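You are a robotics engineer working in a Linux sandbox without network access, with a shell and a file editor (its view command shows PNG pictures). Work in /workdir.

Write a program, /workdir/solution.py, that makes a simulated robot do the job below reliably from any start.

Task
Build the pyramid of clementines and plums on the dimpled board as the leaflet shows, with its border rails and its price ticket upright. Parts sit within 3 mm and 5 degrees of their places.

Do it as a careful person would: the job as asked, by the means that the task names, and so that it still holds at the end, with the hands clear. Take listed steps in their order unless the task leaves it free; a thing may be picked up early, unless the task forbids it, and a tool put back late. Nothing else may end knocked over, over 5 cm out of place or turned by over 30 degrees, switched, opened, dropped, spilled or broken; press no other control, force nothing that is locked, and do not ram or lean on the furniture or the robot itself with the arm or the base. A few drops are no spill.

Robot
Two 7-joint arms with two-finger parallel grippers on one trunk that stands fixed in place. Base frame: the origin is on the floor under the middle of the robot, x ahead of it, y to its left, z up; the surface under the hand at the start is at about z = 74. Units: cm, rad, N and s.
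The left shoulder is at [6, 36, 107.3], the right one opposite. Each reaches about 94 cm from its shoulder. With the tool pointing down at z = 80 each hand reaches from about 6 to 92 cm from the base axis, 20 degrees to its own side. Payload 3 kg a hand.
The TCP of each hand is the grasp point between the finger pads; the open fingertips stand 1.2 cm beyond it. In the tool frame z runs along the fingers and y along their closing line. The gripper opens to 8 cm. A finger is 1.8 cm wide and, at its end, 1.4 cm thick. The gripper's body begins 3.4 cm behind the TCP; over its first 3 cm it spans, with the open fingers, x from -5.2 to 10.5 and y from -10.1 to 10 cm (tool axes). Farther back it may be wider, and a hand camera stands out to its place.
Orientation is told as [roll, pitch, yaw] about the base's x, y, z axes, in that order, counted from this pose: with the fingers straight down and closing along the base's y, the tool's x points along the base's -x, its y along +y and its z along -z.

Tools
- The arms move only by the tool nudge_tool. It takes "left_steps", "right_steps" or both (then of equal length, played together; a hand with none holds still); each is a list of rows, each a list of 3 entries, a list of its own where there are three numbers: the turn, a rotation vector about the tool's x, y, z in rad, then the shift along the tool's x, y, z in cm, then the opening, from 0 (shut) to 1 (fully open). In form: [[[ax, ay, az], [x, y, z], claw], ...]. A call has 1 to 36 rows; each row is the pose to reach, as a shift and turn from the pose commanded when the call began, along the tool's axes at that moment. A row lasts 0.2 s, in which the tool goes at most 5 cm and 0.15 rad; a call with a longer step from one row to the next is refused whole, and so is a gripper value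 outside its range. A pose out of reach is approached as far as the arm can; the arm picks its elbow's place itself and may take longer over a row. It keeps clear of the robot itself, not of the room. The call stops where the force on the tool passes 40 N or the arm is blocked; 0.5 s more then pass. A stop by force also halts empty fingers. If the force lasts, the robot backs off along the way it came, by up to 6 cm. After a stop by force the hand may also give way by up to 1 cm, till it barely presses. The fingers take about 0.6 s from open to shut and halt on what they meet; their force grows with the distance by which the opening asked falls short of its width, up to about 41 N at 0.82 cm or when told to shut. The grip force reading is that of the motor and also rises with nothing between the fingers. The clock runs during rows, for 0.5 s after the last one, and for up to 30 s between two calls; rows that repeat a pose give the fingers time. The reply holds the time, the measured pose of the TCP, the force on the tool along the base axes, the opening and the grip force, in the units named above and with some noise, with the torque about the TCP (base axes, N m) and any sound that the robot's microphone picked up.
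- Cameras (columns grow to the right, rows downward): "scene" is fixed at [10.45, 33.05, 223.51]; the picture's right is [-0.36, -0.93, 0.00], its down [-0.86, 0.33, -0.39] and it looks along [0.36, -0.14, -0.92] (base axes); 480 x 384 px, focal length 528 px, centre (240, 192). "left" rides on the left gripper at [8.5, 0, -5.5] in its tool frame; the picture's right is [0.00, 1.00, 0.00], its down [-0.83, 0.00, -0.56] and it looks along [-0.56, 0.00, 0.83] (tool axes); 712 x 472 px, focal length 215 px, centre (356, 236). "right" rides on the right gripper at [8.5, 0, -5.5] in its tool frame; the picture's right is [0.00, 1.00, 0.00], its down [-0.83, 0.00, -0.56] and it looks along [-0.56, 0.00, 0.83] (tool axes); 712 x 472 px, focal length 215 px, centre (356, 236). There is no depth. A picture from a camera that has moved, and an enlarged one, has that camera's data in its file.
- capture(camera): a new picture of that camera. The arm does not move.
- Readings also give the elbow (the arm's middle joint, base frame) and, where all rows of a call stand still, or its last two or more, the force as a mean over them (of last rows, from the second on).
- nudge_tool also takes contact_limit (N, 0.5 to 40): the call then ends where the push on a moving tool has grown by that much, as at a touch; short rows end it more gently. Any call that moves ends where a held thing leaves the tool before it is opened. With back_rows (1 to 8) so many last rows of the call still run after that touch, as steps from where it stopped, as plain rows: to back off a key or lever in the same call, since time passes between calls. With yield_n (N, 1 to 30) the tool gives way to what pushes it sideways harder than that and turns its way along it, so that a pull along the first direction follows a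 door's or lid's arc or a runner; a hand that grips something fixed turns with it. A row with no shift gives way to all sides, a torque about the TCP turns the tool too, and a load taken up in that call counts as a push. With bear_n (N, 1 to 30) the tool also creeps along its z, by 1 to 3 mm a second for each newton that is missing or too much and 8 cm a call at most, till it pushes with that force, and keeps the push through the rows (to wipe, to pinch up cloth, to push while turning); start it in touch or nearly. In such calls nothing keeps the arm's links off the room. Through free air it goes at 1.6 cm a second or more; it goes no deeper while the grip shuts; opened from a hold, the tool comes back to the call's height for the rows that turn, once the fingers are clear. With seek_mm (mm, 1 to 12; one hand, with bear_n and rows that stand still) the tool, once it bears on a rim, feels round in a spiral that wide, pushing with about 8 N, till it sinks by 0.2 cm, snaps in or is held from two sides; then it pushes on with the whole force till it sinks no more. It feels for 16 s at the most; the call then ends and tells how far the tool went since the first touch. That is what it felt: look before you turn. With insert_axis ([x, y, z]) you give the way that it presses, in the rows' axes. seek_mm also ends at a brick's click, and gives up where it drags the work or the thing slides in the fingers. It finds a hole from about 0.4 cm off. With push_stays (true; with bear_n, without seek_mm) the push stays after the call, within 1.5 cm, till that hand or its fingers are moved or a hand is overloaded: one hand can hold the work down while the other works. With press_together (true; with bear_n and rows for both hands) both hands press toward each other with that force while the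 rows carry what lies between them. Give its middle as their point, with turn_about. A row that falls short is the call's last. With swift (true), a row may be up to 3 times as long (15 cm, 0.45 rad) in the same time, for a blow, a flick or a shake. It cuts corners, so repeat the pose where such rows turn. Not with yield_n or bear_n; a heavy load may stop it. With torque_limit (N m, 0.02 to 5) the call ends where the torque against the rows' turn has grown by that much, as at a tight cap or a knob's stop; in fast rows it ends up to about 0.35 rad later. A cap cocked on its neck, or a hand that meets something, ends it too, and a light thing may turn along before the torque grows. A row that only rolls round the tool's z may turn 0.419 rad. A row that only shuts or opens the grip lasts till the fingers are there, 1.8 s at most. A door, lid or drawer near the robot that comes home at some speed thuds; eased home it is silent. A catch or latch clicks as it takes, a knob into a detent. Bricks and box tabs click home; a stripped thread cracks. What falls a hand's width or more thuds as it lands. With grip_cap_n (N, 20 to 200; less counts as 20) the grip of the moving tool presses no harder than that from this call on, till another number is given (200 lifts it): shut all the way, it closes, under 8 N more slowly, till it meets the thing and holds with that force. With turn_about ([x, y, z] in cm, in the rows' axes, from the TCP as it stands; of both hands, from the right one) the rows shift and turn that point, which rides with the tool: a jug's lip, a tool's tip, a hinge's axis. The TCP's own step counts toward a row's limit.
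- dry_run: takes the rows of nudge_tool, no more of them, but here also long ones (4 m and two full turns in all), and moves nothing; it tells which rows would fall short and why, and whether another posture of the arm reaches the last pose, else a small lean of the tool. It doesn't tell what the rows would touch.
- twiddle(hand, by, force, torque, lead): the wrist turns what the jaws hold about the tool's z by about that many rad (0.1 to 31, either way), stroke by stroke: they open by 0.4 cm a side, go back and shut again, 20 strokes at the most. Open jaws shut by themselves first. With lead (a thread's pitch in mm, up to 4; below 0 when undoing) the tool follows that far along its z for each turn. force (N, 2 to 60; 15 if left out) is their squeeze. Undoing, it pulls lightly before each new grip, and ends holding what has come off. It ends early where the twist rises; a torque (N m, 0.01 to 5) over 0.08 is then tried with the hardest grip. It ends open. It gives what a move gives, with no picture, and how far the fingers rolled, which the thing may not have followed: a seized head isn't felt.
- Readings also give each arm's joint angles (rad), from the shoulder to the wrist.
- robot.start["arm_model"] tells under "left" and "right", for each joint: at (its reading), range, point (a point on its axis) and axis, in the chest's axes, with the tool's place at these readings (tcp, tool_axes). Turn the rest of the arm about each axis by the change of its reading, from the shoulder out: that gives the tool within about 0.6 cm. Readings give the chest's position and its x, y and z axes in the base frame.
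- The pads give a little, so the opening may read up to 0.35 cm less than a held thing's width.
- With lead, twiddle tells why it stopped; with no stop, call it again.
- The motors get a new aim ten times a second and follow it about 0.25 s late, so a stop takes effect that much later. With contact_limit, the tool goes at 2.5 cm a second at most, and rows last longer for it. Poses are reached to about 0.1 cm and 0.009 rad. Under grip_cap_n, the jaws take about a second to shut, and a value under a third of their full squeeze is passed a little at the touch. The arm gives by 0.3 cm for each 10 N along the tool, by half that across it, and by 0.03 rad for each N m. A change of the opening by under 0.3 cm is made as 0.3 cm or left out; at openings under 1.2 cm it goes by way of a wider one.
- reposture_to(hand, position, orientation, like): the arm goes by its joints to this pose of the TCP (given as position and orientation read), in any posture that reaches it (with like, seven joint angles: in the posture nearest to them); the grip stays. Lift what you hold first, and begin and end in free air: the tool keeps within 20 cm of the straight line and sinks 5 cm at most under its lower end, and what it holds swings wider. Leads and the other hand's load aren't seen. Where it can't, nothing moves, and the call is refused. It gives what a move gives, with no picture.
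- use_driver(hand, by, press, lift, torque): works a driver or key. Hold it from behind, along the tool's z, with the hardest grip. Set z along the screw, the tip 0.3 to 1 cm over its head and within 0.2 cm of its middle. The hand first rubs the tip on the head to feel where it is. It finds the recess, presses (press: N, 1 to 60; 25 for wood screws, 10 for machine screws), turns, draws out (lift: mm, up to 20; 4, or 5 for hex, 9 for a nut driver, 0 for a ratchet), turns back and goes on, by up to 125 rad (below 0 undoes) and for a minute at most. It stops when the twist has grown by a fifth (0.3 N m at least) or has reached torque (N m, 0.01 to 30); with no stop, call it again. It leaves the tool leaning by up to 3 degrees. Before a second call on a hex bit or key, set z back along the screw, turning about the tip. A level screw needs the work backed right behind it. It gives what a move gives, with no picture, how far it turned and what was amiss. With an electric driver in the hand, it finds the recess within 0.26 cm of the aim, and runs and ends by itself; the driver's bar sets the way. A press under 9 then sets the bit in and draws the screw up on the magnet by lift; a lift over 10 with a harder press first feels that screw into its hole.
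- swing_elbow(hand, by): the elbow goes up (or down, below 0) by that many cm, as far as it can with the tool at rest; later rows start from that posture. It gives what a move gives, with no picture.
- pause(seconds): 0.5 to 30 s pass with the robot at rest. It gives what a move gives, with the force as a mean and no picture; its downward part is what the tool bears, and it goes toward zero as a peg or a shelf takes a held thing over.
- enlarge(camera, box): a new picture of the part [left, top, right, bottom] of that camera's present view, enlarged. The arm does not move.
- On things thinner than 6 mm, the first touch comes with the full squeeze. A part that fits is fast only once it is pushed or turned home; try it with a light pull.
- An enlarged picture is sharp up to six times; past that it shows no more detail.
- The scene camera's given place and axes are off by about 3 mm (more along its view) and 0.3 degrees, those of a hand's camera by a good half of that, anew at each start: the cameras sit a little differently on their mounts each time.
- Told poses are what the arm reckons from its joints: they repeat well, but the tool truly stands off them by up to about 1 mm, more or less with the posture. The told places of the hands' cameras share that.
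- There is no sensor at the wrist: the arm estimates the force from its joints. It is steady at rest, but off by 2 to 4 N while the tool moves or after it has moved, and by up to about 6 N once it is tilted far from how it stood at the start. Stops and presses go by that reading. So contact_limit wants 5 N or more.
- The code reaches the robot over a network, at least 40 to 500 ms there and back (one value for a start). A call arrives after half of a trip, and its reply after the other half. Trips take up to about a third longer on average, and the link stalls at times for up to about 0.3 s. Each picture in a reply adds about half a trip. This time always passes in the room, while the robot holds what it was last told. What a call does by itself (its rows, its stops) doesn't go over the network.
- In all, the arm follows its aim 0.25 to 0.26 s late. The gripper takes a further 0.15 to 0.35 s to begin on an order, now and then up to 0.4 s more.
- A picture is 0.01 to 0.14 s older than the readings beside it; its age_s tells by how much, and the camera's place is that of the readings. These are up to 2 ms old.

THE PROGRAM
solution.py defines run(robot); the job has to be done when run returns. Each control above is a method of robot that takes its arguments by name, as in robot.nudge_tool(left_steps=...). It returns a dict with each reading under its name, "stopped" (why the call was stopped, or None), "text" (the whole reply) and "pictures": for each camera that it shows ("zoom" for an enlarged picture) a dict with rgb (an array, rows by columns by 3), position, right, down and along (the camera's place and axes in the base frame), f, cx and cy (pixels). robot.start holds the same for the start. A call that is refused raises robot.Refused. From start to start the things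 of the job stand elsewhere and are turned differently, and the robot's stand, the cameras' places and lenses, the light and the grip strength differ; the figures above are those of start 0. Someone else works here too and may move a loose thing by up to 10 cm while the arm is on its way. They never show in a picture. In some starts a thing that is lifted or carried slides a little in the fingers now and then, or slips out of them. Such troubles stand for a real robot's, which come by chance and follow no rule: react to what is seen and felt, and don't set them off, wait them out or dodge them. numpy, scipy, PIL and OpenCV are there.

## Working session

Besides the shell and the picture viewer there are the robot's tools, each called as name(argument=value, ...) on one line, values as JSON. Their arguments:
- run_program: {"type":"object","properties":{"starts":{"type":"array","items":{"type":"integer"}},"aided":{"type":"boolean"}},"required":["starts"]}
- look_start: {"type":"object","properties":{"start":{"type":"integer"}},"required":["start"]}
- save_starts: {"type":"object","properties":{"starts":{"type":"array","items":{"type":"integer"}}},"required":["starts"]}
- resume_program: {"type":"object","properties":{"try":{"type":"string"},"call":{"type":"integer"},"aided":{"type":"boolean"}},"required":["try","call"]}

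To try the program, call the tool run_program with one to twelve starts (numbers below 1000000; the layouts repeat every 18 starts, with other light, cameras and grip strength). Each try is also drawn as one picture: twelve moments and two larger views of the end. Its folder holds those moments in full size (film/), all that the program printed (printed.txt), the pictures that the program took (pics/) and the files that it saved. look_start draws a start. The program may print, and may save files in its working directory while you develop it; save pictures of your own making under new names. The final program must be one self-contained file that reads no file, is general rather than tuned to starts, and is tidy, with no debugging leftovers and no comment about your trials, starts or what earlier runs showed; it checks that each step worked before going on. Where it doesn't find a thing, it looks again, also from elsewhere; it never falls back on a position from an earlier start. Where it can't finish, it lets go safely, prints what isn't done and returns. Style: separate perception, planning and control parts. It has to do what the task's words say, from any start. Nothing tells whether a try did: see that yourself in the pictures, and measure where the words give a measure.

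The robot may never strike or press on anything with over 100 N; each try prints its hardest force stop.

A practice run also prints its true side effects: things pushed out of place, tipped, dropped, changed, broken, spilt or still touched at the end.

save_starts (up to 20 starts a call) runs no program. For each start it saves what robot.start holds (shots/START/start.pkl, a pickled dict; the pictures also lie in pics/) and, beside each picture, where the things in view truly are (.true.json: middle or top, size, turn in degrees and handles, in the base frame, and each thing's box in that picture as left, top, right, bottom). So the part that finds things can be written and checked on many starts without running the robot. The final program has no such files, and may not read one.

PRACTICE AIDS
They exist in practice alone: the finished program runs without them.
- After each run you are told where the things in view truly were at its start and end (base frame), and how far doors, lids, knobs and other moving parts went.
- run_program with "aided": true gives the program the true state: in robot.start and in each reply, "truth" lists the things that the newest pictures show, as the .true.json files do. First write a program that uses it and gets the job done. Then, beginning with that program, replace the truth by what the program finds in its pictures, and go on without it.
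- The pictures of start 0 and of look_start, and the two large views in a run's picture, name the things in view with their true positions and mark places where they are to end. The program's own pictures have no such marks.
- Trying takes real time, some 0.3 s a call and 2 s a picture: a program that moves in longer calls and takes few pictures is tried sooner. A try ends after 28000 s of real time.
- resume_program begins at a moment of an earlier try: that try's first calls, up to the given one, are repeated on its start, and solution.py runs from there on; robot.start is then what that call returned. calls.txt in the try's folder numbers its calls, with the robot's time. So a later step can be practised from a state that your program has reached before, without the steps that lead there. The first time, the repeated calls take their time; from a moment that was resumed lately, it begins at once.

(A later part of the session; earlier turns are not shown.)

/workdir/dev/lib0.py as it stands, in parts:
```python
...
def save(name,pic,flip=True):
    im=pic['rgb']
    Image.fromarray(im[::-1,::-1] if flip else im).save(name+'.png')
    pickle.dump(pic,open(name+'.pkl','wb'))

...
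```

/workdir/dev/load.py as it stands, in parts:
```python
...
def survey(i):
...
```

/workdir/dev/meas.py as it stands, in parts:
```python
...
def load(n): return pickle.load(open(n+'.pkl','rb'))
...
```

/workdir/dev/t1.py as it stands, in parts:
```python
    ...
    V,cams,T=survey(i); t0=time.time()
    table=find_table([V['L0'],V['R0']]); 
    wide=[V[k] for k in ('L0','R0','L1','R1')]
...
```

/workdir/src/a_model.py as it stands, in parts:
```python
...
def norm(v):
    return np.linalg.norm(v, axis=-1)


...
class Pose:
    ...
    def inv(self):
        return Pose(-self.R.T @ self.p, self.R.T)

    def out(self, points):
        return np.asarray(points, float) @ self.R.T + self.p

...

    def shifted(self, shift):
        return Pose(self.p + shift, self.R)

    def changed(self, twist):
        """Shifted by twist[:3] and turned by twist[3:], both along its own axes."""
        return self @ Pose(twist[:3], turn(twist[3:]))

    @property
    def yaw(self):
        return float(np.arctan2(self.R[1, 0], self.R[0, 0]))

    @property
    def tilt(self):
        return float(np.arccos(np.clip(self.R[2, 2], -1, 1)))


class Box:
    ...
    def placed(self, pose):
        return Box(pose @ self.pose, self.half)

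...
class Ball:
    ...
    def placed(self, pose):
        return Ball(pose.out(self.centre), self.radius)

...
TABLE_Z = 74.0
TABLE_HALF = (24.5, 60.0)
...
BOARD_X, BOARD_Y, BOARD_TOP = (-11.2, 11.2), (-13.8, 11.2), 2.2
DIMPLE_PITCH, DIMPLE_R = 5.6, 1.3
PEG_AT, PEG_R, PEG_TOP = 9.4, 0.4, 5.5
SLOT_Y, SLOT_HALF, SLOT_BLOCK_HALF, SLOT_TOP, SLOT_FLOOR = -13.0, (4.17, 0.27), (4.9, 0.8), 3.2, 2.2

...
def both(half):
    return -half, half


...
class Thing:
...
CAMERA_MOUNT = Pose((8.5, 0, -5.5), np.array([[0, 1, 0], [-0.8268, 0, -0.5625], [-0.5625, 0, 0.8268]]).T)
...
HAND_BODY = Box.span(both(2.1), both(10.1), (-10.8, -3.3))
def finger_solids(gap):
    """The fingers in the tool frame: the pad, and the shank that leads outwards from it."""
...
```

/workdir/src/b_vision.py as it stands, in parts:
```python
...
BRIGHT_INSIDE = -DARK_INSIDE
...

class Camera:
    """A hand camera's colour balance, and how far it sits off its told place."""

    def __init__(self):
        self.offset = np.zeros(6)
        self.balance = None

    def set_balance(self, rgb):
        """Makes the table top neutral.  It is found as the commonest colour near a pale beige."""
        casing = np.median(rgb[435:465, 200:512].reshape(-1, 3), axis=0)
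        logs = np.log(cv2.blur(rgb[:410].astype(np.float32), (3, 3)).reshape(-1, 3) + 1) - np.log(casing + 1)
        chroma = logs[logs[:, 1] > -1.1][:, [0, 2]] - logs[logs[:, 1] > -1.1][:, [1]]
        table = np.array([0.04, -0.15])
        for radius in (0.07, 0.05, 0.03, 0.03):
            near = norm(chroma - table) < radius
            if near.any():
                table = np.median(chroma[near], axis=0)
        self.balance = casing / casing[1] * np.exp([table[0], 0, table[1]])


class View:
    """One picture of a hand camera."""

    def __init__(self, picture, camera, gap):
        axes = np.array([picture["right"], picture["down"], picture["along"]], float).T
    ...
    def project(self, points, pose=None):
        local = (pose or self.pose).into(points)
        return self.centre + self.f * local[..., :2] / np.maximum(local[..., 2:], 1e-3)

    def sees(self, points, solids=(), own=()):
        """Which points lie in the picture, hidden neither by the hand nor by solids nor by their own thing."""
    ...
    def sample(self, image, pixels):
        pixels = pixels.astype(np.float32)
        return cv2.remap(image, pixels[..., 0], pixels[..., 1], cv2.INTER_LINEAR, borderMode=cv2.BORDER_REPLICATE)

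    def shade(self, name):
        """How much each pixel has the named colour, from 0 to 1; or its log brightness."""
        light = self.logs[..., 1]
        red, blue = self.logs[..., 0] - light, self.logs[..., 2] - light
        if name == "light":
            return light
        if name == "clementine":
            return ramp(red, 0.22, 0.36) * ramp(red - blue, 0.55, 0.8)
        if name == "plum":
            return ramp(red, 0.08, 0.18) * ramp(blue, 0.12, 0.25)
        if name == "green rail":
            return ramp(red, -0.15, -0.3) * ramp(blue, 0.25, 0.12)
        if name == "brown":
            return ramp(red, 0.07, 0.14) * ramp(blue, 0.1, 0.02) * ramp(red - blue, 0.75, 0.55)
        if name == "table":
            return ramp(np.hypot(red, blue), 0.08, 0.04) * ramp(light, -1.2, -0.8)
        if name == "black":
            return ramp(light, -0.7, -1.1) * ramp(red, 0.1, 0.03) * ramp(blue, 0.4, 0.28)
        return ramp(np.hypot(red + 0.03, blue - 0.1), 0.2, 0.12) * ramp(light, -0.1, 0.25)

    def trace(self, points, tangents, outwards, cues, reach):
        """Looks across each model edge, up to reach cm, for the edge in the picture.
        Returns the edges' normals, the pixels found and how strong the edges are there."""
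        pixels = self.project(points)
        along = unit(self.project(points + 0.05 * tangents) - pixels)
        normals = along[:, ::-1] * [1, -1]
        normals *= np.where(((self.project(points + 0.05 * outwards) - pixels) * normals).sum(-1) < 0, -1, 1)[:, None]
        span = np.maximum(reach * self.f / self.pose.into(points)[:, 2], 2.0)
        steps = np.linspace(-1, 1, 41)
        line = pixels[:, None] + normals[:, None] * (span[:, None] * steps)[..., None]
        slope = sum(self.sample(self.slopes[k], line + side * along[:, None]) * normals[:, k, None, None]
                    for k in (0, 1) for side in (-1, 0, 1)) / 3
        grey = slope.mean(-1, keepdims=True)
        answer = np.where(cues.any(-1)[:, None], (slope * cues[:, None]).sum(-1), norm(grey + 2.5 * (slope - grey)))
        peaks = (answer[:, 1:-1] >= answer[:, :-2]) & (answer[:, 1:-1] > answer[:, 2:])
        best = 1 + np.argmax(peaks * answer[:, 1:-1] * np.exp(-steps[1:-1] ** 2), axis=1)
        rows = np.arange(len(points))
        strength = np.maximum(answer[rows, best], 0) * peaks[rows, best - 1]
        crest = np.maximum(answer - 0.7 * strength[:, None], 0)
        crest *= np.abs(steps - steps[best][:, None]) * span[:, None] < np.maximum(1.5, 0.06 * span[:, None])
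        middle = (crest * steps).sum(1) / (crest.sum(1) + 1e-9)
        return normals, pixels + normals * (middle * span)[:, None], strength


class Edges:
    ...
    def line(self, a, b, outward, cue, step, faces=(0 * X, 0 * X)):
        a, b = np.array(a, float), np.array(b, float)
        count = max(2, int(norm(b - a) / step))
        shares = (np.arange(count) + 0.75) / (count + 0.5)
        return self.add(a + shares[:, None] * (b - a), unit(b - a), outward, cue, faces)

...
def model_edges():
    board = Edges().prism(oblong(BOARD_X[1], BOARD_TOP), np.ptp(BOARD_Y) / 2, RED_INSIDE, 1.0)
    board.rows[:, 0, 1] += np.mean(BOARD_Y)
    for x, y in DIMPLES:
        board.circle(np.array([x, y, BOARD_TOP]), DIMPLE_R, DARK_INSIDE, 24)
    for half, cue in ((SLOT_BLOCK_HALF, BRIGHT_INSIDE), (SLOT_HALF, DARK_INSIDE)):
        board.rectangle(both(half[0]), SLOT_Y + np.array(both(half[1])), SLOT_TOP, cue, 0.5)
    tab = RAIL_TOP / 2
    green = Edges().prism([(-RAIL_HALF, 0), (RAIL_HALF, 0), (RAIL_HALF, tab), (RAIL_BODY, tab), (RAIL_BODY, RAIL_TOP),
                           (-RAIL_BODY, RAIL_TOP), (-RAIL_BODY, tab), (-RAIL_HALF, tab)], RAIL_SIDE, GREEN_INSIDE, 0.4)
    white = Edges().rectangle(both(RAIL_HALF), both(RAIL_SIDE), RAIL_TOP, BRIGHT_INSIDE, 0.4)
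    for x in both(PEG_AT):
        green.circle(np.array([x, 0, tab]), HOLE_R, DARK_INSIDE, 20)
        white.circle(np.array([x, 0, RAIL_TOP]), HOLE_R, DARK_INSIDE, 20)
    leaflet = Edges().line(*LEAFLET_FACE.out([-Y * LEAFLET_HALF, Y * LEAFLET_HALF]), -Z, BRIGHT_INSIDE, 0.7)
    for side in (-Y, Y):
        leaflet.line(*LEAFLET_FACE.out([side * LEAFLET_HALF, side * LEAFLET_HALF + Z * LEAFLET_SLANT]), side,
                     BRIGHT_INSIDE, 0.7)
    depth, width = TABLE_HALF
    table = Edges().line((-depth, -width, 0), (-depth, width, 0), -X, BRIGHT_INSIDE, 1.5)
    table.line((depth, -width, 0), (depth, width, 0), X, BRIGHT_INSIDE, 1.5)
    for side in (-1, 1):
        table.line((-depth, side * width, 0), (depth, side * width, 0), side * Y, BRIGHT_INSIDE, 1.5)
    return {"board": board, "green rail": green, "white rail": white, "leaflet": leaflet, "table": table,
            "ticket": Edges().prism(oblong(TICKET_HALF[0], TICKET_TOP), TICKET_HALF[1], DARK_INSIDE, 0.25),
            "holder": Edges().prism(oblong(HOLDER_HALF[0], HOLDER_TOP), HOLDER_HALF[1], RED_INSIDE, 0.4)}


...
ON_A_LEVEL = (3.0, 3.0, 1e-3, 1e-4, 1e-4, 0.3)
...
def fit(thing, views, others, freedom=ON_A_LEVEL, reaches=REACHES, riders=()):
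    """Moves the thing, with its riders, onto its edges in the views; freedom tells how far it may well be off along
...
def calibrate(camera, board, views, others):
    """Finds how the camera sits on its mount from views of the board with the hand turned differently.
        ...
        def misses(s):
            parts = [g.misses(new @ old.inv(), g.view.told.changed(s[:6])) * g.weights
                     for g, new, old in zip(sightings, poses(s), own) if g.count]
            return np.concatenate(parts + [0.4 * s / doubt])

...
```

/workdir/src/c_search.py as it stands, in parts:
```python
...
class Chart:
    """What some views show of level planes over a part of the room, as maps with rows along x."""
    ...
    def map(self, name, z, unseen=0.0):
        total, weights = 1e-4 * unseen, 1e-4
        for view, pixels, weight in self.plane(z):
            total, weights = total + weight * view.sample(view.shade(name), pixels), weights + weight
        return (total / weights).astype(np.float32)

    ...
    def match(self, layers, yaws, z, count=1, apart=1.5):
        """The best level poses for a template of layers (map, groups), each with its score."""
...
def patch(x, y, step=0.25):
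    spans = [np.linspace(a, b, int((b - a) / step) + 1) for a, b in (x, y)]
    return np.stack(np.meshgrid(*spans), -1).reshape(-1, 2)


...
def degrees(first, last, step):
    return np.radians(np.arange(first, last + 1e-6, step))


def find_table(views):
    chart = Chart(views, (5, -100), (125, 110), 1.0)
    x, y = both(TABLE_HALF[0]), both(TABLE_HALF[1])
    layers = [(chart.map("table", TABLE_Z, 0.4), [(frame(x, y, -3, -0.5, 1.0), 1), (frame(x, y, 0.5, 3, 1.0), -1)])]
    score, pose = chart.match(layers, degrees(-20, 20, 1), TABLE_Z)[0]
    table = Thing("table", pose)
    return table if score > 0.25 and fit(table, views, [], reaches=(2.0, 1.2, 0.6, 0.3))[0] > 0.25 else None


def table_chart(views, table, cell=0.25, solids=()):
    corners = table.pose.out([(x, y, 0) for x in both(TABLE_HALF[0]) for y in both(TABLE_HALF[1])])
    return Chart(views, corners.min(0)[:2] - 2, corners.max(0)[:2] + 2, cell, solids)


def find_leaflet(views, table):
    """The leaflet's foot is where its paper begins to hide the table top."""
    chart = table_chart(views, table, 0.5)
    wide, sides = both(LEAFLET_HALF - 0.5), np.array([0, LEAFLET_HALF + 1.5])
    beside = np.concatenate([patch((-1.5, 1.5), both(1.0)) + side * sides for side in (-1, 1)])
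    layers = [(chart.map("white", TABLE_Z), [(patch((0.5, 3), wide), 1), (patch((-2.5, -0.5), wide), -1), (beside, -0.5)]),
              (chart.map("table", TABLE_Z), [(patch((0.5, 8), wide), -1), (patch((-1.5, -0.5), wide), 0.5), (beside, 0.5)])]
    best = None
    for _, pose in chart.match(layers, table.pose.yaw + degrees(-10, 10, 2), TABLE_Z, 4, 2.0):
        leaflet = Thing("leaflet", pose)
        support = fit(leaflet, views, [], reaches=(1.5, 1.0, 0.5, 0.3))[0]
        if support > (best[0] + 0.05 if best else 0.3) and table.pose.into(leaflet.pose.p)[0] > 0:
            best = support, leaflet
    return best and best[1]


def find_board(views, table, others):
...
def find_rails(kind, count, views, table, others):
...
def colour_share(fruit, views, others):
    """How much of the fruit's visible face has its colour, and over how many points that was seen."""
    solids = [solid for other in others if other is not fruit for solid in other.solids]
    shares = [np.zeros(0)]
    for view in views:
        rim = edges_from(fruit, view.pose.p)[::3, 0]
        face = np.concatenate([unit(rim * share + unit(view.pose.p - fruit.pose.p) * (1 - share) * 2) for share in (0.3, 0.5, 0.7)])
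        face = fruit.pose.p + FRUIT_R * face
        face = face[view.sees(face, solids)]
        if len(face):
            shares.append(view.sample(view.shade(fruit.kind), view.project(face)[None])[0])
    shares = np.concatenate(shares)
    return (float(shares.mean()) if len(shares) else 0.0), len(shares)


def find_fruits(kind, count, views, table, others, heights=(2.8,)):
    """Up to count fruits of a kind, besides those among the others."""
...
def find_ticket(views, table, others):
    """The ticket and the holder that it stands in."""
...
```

View /workdir/view/a.png

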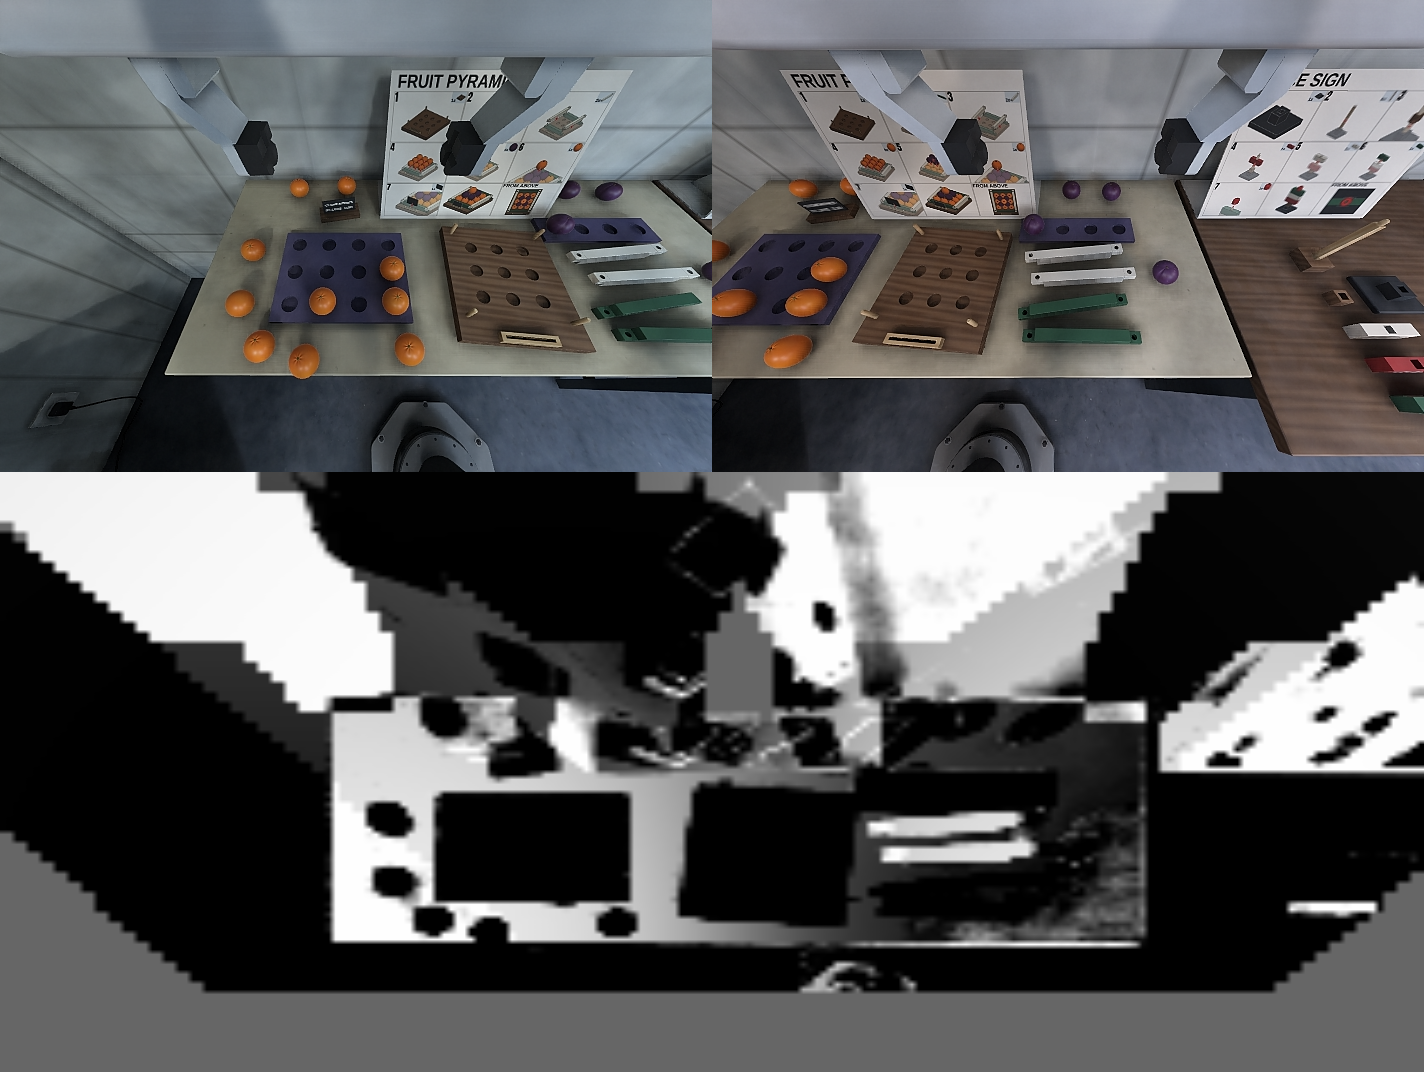

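```bash
cd /workdir && python3 - <<'EOF'
s=open('src/a_model.py').read()
s=s.replace("SLOT_Y, SLOT_HALF, SLOT_BLOCK_HALF, SLOT_TOP, SLOT_FLOOR = -13.0, (4.17, 0.27), (4.9, 0.8), 3.2, 2.2","SLOT_Y, SLOT_HALF, SLOT_BLOCK_HALF, SLOT_TOP, SLOT_FLOOR = -12.8, (4.07, 0.23), (4.8, 0.8), 3.4, 2.2")
s=s.replace("DIMPLE_PITCH, DIMPLE_R = 5.6, 1.3","DIMPLE_PITCH, DIMPLE_R = 5.6, 1.28")
open('src/a_model.py','w').write(s)
s=open('src/b_vision.py').read()
a=s.index('class Camera:'); b=s.index('    @property\n    def pose')
s=s[:a]+'''class Camera:
    """How far a hand camera sits off its told place, and the colour in which it sees the table top."""

    def __init__(self):
        self.offset = np.zeros(6)
        self.balance = np.ones(3, np.float32)


class View:
    """One picture of a hand camera."""

    def __init__(self, picture, camera, gap):
        axes = np.array([picture["right"], picture["down"], picture["along"]], float).T
        self.told = Pose(picture["position"], Rotation.from_matrix(axes).as_matrix())
        self.camera, self.f = camera, picture["f"]
        self.centre = np.array([picture["cx"], picture["cy"]]) - 0.5
        self.tool = self.told @ CAMERA_MOUNT.inv()
        self.hand = [part.placed(self.tool) for part in finger_solids(gap) + [HAND_BODY]]
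        self.image = cv2.GaussianBlur(np.asarray(picture["rgb"], np.float32), (0, 0), 0.7)
        self.image /= np.percentile(self.image[:410, :, 1], 75)
        self.size = np.array(self.image.shape[1::-1])
        self.slopes = [cv2.Sobel(self.image, -1, 1 - k, k, ksize=3, scale=1 / 8) for k in (0, 1)]

'''+s[b:]
a=s.index('    def shade(self, name):'); b=s.index('        if name == "light":')
s=s[:a]+'''    def shade(self, name, pixels):
        """How much the pixels have the named colour, from 0 to 1; or their log brightness."""
        logs = np.log(self.sample(self.image, pixels) / self.camera.balance + 0.04)
        light = logs[..., 1]
        red, blue = logs[..., 0] - light, logs[..., 2] - light
'''+s[b:]
s=s.replace("for k in (0, 1) for side in (-1, 0, 1)) / 3\n","for k in (0, 1) for side in (-1, 0, 1)) / (3 * self.camera.balance)\n")
s=s.replace("    table.line((depth, -width, 0), (depth, width, 0), X, BRIGHT_INSIDE, 1.5)\n","")
s=s.replace("[0.4 * s / doubt]","[1.2 * s / doubt]")
open('src/b_vision.py','w').write(s)
s=open('src/c_search.py').read()
s=s.replace("view.sample(view.shade(name), pixels)","view.shade(name, pixels)").replace("view.sample(view.shade(fruit.kind), view.project(face)[None])[0]","view.shade(fruit.kind, view.project(face)[None])[0]")
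a=s.index('def find_table'); b=s.index('def table_chart')
s=s[:a]+'''def find_table(views):
    """The table top is brighter than what lies beyond its front and its ends."""
    chart = Chart(views, (0, -110), (125, 110), 1.0)
    light = chart.map("light", TABLE_Z, -1.0)
    depth, width = TABLE_HALF
    groups = []
    for side in (-1, 1):
        groups.append((patch(-depth + side * np.array([1.5, 1.5]), both(width), 1.0), side))
        groups += [(patch((-depth, depth / 2), (end - np.sign(end) * side * 1.5,) * 2, 1.0), side / 2) for end in both(width)]
    score, pose = chart.match([(light, groups)], degrees(-20, 20, 1), TABLE_Z)[0]
    table = Thing("table", pose)
    return table if score > 0.5 and fit(table, views, [], reaches=(2.0, 1.2, 0.6, 0.3))[0] > 0.4 else None


def set_balance(view, table):
    """The commonest colour on the table top is its own."""
    points = patch((1 - TABLE_HALF[0], 6), both(TABLE_HALF[1] - 1), 0.5)
    points = table.pose.out(np.column_stack([points, 0 * points[:, 0]]))
    logs = np.log(view.sample(view.image, view.project(points[view.sees(points)])[None])[0] + 1e-3)
    logs = logs[logs[:, 1] > np.median(logs[:, 1]) - 0.1]
    chroma = logs - logs[:, 1:2]
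    tint = np.median(chroma, axis=0)
    for share in (60, 40, 30):
        off = norm(chroma - tint)
        tint = np.median(chroma[off <= np.percentile(off, share)], axis=0)
    view.camera.balance = np.exp(tint)


'''+s[b:]
a=s.index('    for _, pose in chart.match(layers, table.pose.yaw'); b=s.index('        if support > (best[0] + 0.05')
s=s[:a]+'''    for _, pose in chart.match(layers, [table.pose.yaw], TABLE_Z, 4, 1.5):
        leaflet = Thing("leaflet", pose)
        support = fit(leaflet, views, [], ON_A_LEVEL[:5] + (1e-4,), (1.5, 1.0, 0.5, 0.3))[0]
'''+s[b:]
open('src/c_search.py','w').write(s)
s=open('dev/t1.py').read()
s=s.replace("table=find_table([V['L0'],V['R0']]); ","table=find_table([V['L0'],V['R0']]); set_balance(V['L0'],table); set_balance(V['R0'],table)")
open('dev/t1.py','w').write(s)
EOF
python3 dev/t1.py 0 1 2 3 4 5 6 7 8
```

```text
0 table [69.01  5.98 74.  ] 0.19 leaf (array([79.24,  5.91, 74.  ]), np.float64(0.19)) 1.1
   R [-0.01 -0.16 -0.25] [-0.04  0.15  0.03] board err [-0.01 -0.02  0.  ] -92.37 -93.0
   L [0.03 0.09 0.22] [-0.12 -0.02 -0.03] board err [-0.17 -0.13  0.  ] -92.77 -93.0
   n [10, 4, 2, 2, 1] 7.9
     clementine mean [-0.14 -0.08  0.05] max [0.31 0.14 0.3 ]
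     plum mean [ 0.15  0.01 -0.13] max [0.23 0.05 0.26]
     green rail mean [ 0.05 -0.03 -0.  ] max [0.08 0.04 0.  ]
     white rail mean [-0.04 -0.07 -0.  ] max [0.08 0.09 0.  ]
1 table [68.96 17.29 74.  ] -0.13 leaf (array([78.06, 20.83, 74.  ]), np.float64(-0.13)) 1.2
   R [ 0.08  0.11 -0.2 ] [ 0.05 -0.1  -0.02] board err [-0.12 -0.01 -0.  ] 1.33 1.0
   L [ 0.11 -0.03 -0.51] [-0.1  -0.04 -0.04] board err [-0.02  0.02 -0.  ] 1.08 1.0
   n [9, 4, 2, 2, 1] 8.3
     clementine mean [-2.17 -0.34  0.08] max [21.33  4.39  0.69]
     plum mean [-0.07  0.18 -0.04] max [0.11 0.26 0.06]
     green rail mean [-0.12  0.07 -0.  ] max [0.13 0.09 0.  ]
     white rail mean [-0.19  0.05 -0.  ] max [0.19 0.07 0.  ]
2 table [59.51 11.1  74.  ] 0.04 leaf (array([69.33, 10.72, 74.  ]), np.float64(0.04)) 1.2
   R [-0.22 -0.1   0.07] [ 0.03  0.02 -0.  ] board err [0.08 0.   0.  ] -91.65 -92.0
   L [-0.03 -0.03  0.11] [ 0.04 -0.04  0.03] board err [-0.11 -0.12  0.  ] -92.0 -92.0
   n [10, 4, 1, 2, 0] 8.0
     clementine mean [-0.05 -0.13  0.06] max [0.14 0.26 0.35]
     plum mean [-0.03 -0.03  0.09] max [0.11 0.06 0.12]
     green rail mean [-4.3  10.43 -0.  ] max [ 8.7  20.98  0.  ]
     white rail mean [ 0.09 -0.14 -0.  ] max [0.11 0.15 0.  ]
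3 table [68.92  6.05 74.  ] 0.03 leaf (array([79.14,  5.8 , 74.  ]), np.float64(0.03)) 1.1
   R [-0.11 -0.06 -0.3 ] [ 0.03 -0.03  0.01] board err [ 0.04 -0.03 -0.  ] 86.52 87.0
   L [ 0.    0.07 -0.24] [0.   0.13 0.01] board err [-0.11 -0.13 -0.  ] 86.71 87.0
   n [10, 4, 2, 2, 1] 7.7
     clementine mean [ 0.   -0.05 -0.04] max [0.2  0.12 0.18]
     plum mean [ 0.15 -0.18 -0.01] max [0.15 0.18 0.01]
     green rail mean [ 0.13 -0.08  0.  ] max [0.13 0.11 0.  ]
     white rail mean [-0.01 -0.05  0.  ] max [0.02 0.06 0.  ]
4 table [68.7   7.16 74.  ] -0.01 leaf (array([78.74,  6.23, 74.  ]), np.float64(-0.01)) 1.1
   R [ 0.03  0.1  -0.03] [-0.19  0.05  0.01] board err [-0.05  0.18 -0.  ] -96.81 -97.0
   L [-0.    0.16 -0.07] [-0.12 -0.17 -0.04] board err [ 0.12  0.1  -0.  ] -97.0 -97.0
   n [10, 4, 2, 2, 0] 8.2
     clementine mean [-0.08  0.11 -0.03] max [0.42 0.23 0.34]
     plum mean [ 0.21  0.28 -0.29] max [0.21 0.28 0.29]
     green rail mean [-0.02  0.13  0.  ] max [0.1  0.19 0.  ]
     white rail mean [-0.07  0.14  0.  ] max [0.08 0.16 0.  ]
5 table [73.65 -3.1  74.  ] -0.19 leaf (array([84.05, -3.86, 74.  ]), np.float64(-0.19)) 1.1
   R [ 0.07 -0.02  0.26] [-0.08 -0.1  -0.18] board err [ 0.06  0.04 -0.  ] -91.3 -91.0
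   L [ 0.02  0.1  -0.33] [ 0.11 -0.2  -0.01] board err [ 0.04  0.03 -0.  ] -91.49 -91.0
   n [10, 4, 2, 2, 0] 8.3
     clementine mean [0.13 0.1  0.  ] max [0.3  0.17 0.08]
     plum mean [-0.06  0.09 -0.01] max [0.06 0.09 0.01]
     green rail mean [ 0.13  0.1  -0.  ] max [0.14 0.13 0.  ]
     white rail mean [-0.03  0.08  0.  ] max [0.06 0.1  0.  ]
6 table [59.34 11.15 74.  ] -0.14 leaf (array([69.34, 11.2 , 74.  ]), np.float64(-0.14)) 1.3
   R [-0.07  0.04 -0.12] [-0.13  0.09  0.01] board err [-0.2   0.04 -0.  ] -74.74 -75.0
   L [ 0.09  0.03 -0.43] [-0.2   0.2   0.02] board err [ 0.05  0.03 -0.  ] -74.73 -75.0
   n [10, 4, 1, 2, 1] 8.9
     clementine mean [ 0.01  0.07 -0.1 ] max [0.36 0.26 0.42]
     plum mean [-0.11  0.08 -0.17] max [0.18 0.2  0.29]
     green rail mean [ 1.82  1.34 -0.  ] max [3.87 2.64 0.  ]
     white rail mean [-0.23  0.03  0.  ] max [0.25 0.03 0.  ]
7 table [54.64  0.69 74.  ] -0.24 leaf (array([64.13,  0.77, 74.  ]), np.float64(-0.24)) 1.2
   R [0.2  0.02 0.29] [-0.03 -0.03 -0.02] board err [-0.09 -0.09  0.  ] -94.54 -95.0
   L [ 0.14  0.01 -0.02] [ 0.07  0.08 -0.  ] board err [-0.02  0.03  0.  ] -94.71 -95.0
   n [10, 4, 2, 2, 1] 8.3
     clementine mean [-0.05  0.08 -0.09] max [0.15 0.25 0.25]
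     plum mean [-0.2  -0.06 -0.01] max [0.2  0.06 0.01]
     green rail mean [-0.16 -0.04 -0.  ] max [0.16 0.05 0.  ]
     white rail mean [-0.15 -0.05 -0.  ] max [0.17 0.07 0.  ]
8 table [64.08 -3.75 74.  ] -0.26 leaf (array([74.29, -0.82, 74.  ]), np.float64(-0.26)) 1.2
   R [-0.1   0.17  0.16] [-0.16 -0.13  0.06] board err [-0.09 -0.1   0.  ] 92.77 93.0
   L [ 0.19  0.06 -0.17] [-0.04 -0.07 -0.  ] board err [0.1  0.11 0.  ] 92.52 93.0
   n [10, 4, 2, 2, 1] 8.4
     clementine mean [ 0.01  0.11 -0.06] max [0.18 0.2  0.15]
     plum mean [-0.14  0.11  0.01] max [0.14 0.11 0.01]
     green rail mean [-0.15 -0.05  0.  ] max [0.15 0.07 0.  ]
     white rail mean [-0.15 -0.04  0.  ] max [0.17 0.04 0.  ]
```

```bash
cd /workdir && python3 - <<'EOF'
from PIL import Image
ims=[]
def crop(i,box): return Image.open(f'view/det{i}.png').crop(box)
W=Image.new('RGB',(1424,1660))
W.paste(crop(2,(400,150,1424,565)),(0,0)); W.paste(crop(2,(300,1000,1324,1600)).resize((708,415)),(716,415))
W.paste(crop(6,(300,1000,1324,1600)).resize((708,415)),(0,415))
W.paste(crop(4,(600,150,1312,357)).resize((1424,415)),(0,830)); W.paste(crop(1,(400,100,1424,515)),(0,1245))
W.save('view/a.png')
EOF
```

```text
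(no output)
```

View /workdir/view/a.png

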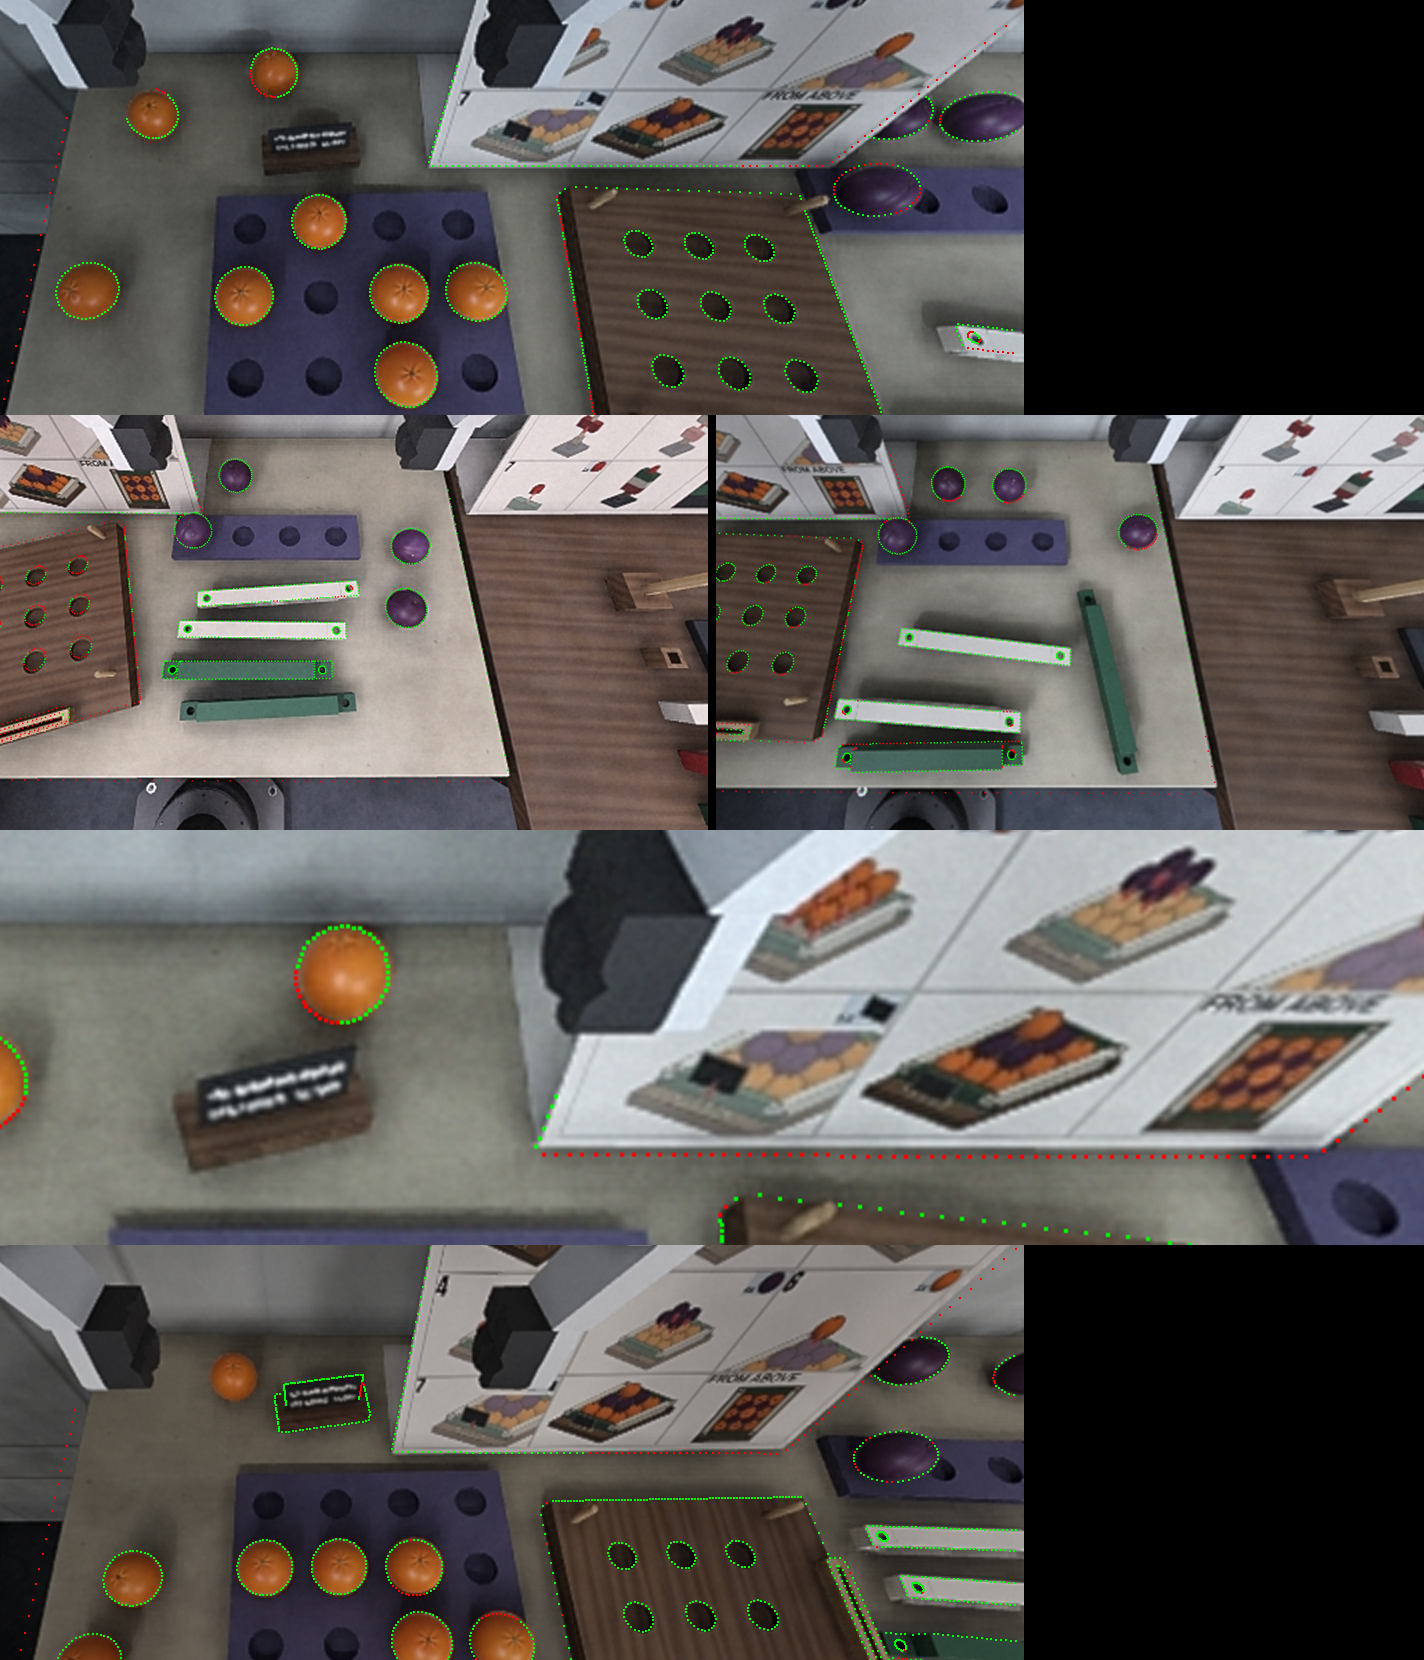

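```bash
cd /workdir && cat > dev/t2.py <<'EOF'
import sys,time; sys.path.insert(0,'dev')
import load
from load import *
of=load.fit; om=Chart.match
def fit2(t,*a,**k):
    p=t.pose; r=of(t,*a,**k)
    if t.kind in WATCH: print('     fit',t.kind,p.p,round(np.degrees(p.yaw)),'->',t.pose.p,round(np.degrees(t.pose.yaw)),round(r[0],2),r[1])
    return r
def m2(s,*a,**k):
    r=om(s,*a,**k)
    if WATCH: print('   match',[(round(q,2),p.p[:2].round(1).tolist(),round(np.degrees(p.yaw))) for q,p in r[:12]])
    return r
load.fit=fit2; Chart.match=m2
for arg in sys.argv[1:]:
    i,what=arg.split(':'); i=int(i); WATCH=[]
    V,cams,T=survey(i)
    table=find_table([V['L0'],V['R0']]); set_balance(V['L0'],table); set_balance(V['R0'],table)
    wide=[V[k] for k in ('L0','R0','L1','R1')]
    leaf=find_leaflet(wide,table); board=find_board(wide,table,[leaf])
    for h in 'RL': calibrate(cams[h],board,[V[h+k] for k in '234'],[leaf])
    O=[leaf,board]; print(arg)
    if what=='g': WATCH=['green rail']; find_rails('green rail',2,wide,table,O)
    if what=='c': WATCH=['clementine']; find_fruits('clementine',10,wide,table,O)
    if what=='t':
        O+=find_fruits('clementine',10,wide,table,O); WATCH=['ticket','holder']; find_ticket(wide,table,O)
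EOF
python3 dev/t2.py 2:g 6:g 1:c 2:t 4:t 5:t
```

```text
2:g
   match [(1.29, [47.7, -36.9], 8), (1.27, [39.0, -16.2], 90), (0.99, [45.2, -37.2], 10), (0.94, [42.5, -37.7], 10), (0.91, [39.0, -18.7], 90), (0.9, [50.2, -36.4], 6)]
     fit green rail [ 47.72 -36.91  74.  ] 8 -> [ 47.75 -37.21  74.  ] 8 0.54 473
     fit green rail [ 38.97 -16.16  74.  ] 90 -> [ 38.9  -16.12  74.  ] 91 0.77 559
     fit green rail [ 45.22 -37.16  74.  ] 10 -> [ 45.34 -37.67  74.  ] 9 0.38 465
     fit green rail [ 42.47 -37.66  74.  ] 10 -> [ 42.65 -37.93  74.  ] 8 0.24 449
     fit green rail [ 38.97 -18.66  74.  ] 90 -> [ 38.92 -18.29  74.  ] 91 0.28 197
     fit green rail [ 50.22 -36.41  74.  ] 6 -> [ 50.17 -36.65  74.  ] 4 0.19 515
6:g
   match [(1.25, [42.7, -20.7], 92), (1.25, [46.7, -17.9], 90), (0.91, [46.7, -13.2], 90), (0.9, [46.7, -20.4], 90), (0.88, [42.7, -18.2], 92), (0.86, [42.7, -23.2], 92)]
     fit green rail [ 42.7  -20.66  74.  ] 92 -> [ 42.7  -20.66  74.  ] 93 0.54 553
     fit green rail [ 46.7  -17.91  74.  ] 90 -> [ 46.77 -17.96  74.  ] 90 0.59 566
     fit green rail [ 46.7  -13.16  74.  ] 90 -> [ 47.02 -13.05  74.  ] 93 0.27 235
     fit green rail [ 46.7  -20.41  74.  ] 90 -> [ 47.05 -20.04  74.  ] 88 0.29 252
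     fit green rail [ 42.7  -18.16  74.  ] 92 -> [ 42.62 -18.2   74.  ] 92 0.27 555
     fit green rail [ 42.7  -23.16  74.  ] 92 -> [ 42.8  -22.56  74.  ] 93 0.31 533
1:c
   match [(0.95, [63.9, 66.8], 0), (0.95, [85.9, 58.8], 0), (0.93, [65.1, 48.0], 0), (0.93, [65.1, 41.2], 0), (0.93, [65.1, 54.8], 0), (0.93, [56.7, 69.2], 0), (0.93, [49.1, 57.6], 0), (0.92, [48.3, 34.4], 0), (0.92, [58.3, 40.8], 0), (0.92, [58.3, 34.0], 0), (0.42, [61.9, 40.8], 0), (0.38, [58.3, 37.2], 0)]
     fit clementine [63.92 66.83 76.8 ] 0 -> [64.02 66.93 76.29] 0 0.89 96
     fit clementine [85.92 58.83 76.8 ] 0 -> [85.84 59.05 76.48] 0 0.56 119
     fit clementine [65.12 48.03 76.8 ] 0 -> [64.97 47.97 77.12] 0 0.7 161
     fit clementine [65.12 41.23 76.8 ] 0 -> [64.87 41.17 77.24] 0 0.78 187
     fit clementine [65.12 54.83 76.8 ] 0 -> [64.87 54.71 77.09] 0 0.81 132
     fit clementine [56.72 69.23 76.8 ] 0 -> [56.57 69.61 76.35] 0 0.91 96
     fit clementine [49.12 57.63 76.8 ] 0 -> [49.12 57.85 76.34] 0 0.93 96
     fit clementine [48.32 34.43 76.8 ] 0 -> [48.27 34.52 76.48] 0 0.71 178
     fit clementine [58.32 40.83 76.8 ] 0 -> [58.42 41.01 77.13] 0 0.62 172
     fit clementine [58.32 34.03 76.8 ] 0 -> [58.28 34.18 77.17] 0 0.76 192
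2:t
   match [(0.82, [70.7, 44.1], 99), (0.8, [40.7, -14.7], 90), (0.8, [40.7, -13.7], 90), (0.79, [40.7, -15.7], 90)]
     fit holder [70.72 44.09 74.  ] 99 -> [70.82 44.24 74.  ] 96 0.54 229
     fit ticket [70.82 44.24 74.4 ] 96 -> [70.71 44.2  74.4 ] 95 0.79 222
     fit holder [ 40.72 -14.66  74.  ] 90 -> [ 41.33 -14.73  74.  ] 91 0.03 267
     fit ticket [ 41.33 -14.73  74.4 ] 91 -> [ 41.25 -14.84  74.4 ] 87 0.27 196
     fit holder [ 40.72 -13.66  74.  ] 90 -> [ 40.54 -13.83  74.  ] 92 0.02 270
     fit ticket [ 40.54 -13.83  74.4 ] 92 -> [ 40.72 -14.    74.4 ] 91 0.36 197
     fit holder [ 40.72 -15.66  74.  ] 90 -> [ 40.72 -16.23  74.  ] 85 0.02 260
     fit ticket [ 40.72 -16.23  74.4 ] 85 -> [ 40.84 -16.16  74.4 ] 86 0.29 192
4:t
   match [(0.72, [80.9, 41.2], 105), (0.7, [42.2, 54.4], 90), (0.7, [42.2, 53.4], 90), (0.69, [42.2, 55.4], 90)]
     fit holder [80.95 41.16 74.  ] 105 -> [80.88 41.25 74.  ] 105 0.7 235
     fit ticket [80.88 41.25 74.4 ] 105 -> [80.69 41.33 74.4 ] 102 0.72 249
     fit holder [42.2  54.41 74.  ] 90 -> [42.43 54.59 74.  ] 90 0.0 133
     fit ticket [42.43 54.59 74.4 ] 90 -> [42.36 54.04 74.4 ] 90 0.28 128
     fit holder [42.2  53.41 74.  ] 90 -> [42.42 53.39 74.  ] 90 0.0 134
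     fit ticket [42.42 53.39 74.4 ] 90 -> [42.36 52.96 74.4 ] 90 0.33 128
     fit holder [42.2  55.41 74.  ] 90 -> [42.22 55.41 74.  ] 90 0.0 134
     fit ticket [42.22 55.41 74.4 ] 90 -> [42.36 54.8  74.4 ] 90 0.28 128
5:t
   match [(0.78, [84.5, 28.1], 96), (0.74, [47.0, 47.8], 90), (0.73, [47.0, 48.8], 90), (0.73, [47.2, 38.6], 90)]
     fit holder [84.45 28.07 74.  ] 96 -> [84.36 28.19 74.  ] 90 0.67 223
     fit ticket [84.36 28.19 74.4 ] 90 -> [84.27 28.17 74.4 ] 91 0.81 208
     fit holder [46.95 47.82 74.  ] 90 -> [46.85 48.22 74.  ] 90 0.0 137
     fit ticket [46.85 48.22 74.4 ] 90 -> [46.55 48.17 74.4 ] 89 0.45 87
     fit holder [46.95 48.82 74.  ] 90 -> [47.05 48.3  74.  ] 93 0.0 144
     fit ticket [47.05 48.3  74.4 ] 93 -> [46.55 48.17 74.4 ] 89 0.45 87
     fit holder [47.2  38.57 74.  ] 90 -> [47.31 38.4  74.  ] 91 0.0 178
     fit ticket [47.31 38.4  74.4 ] 91 -> [47.43 38.46 74.4 ] 90 0.42 169
```

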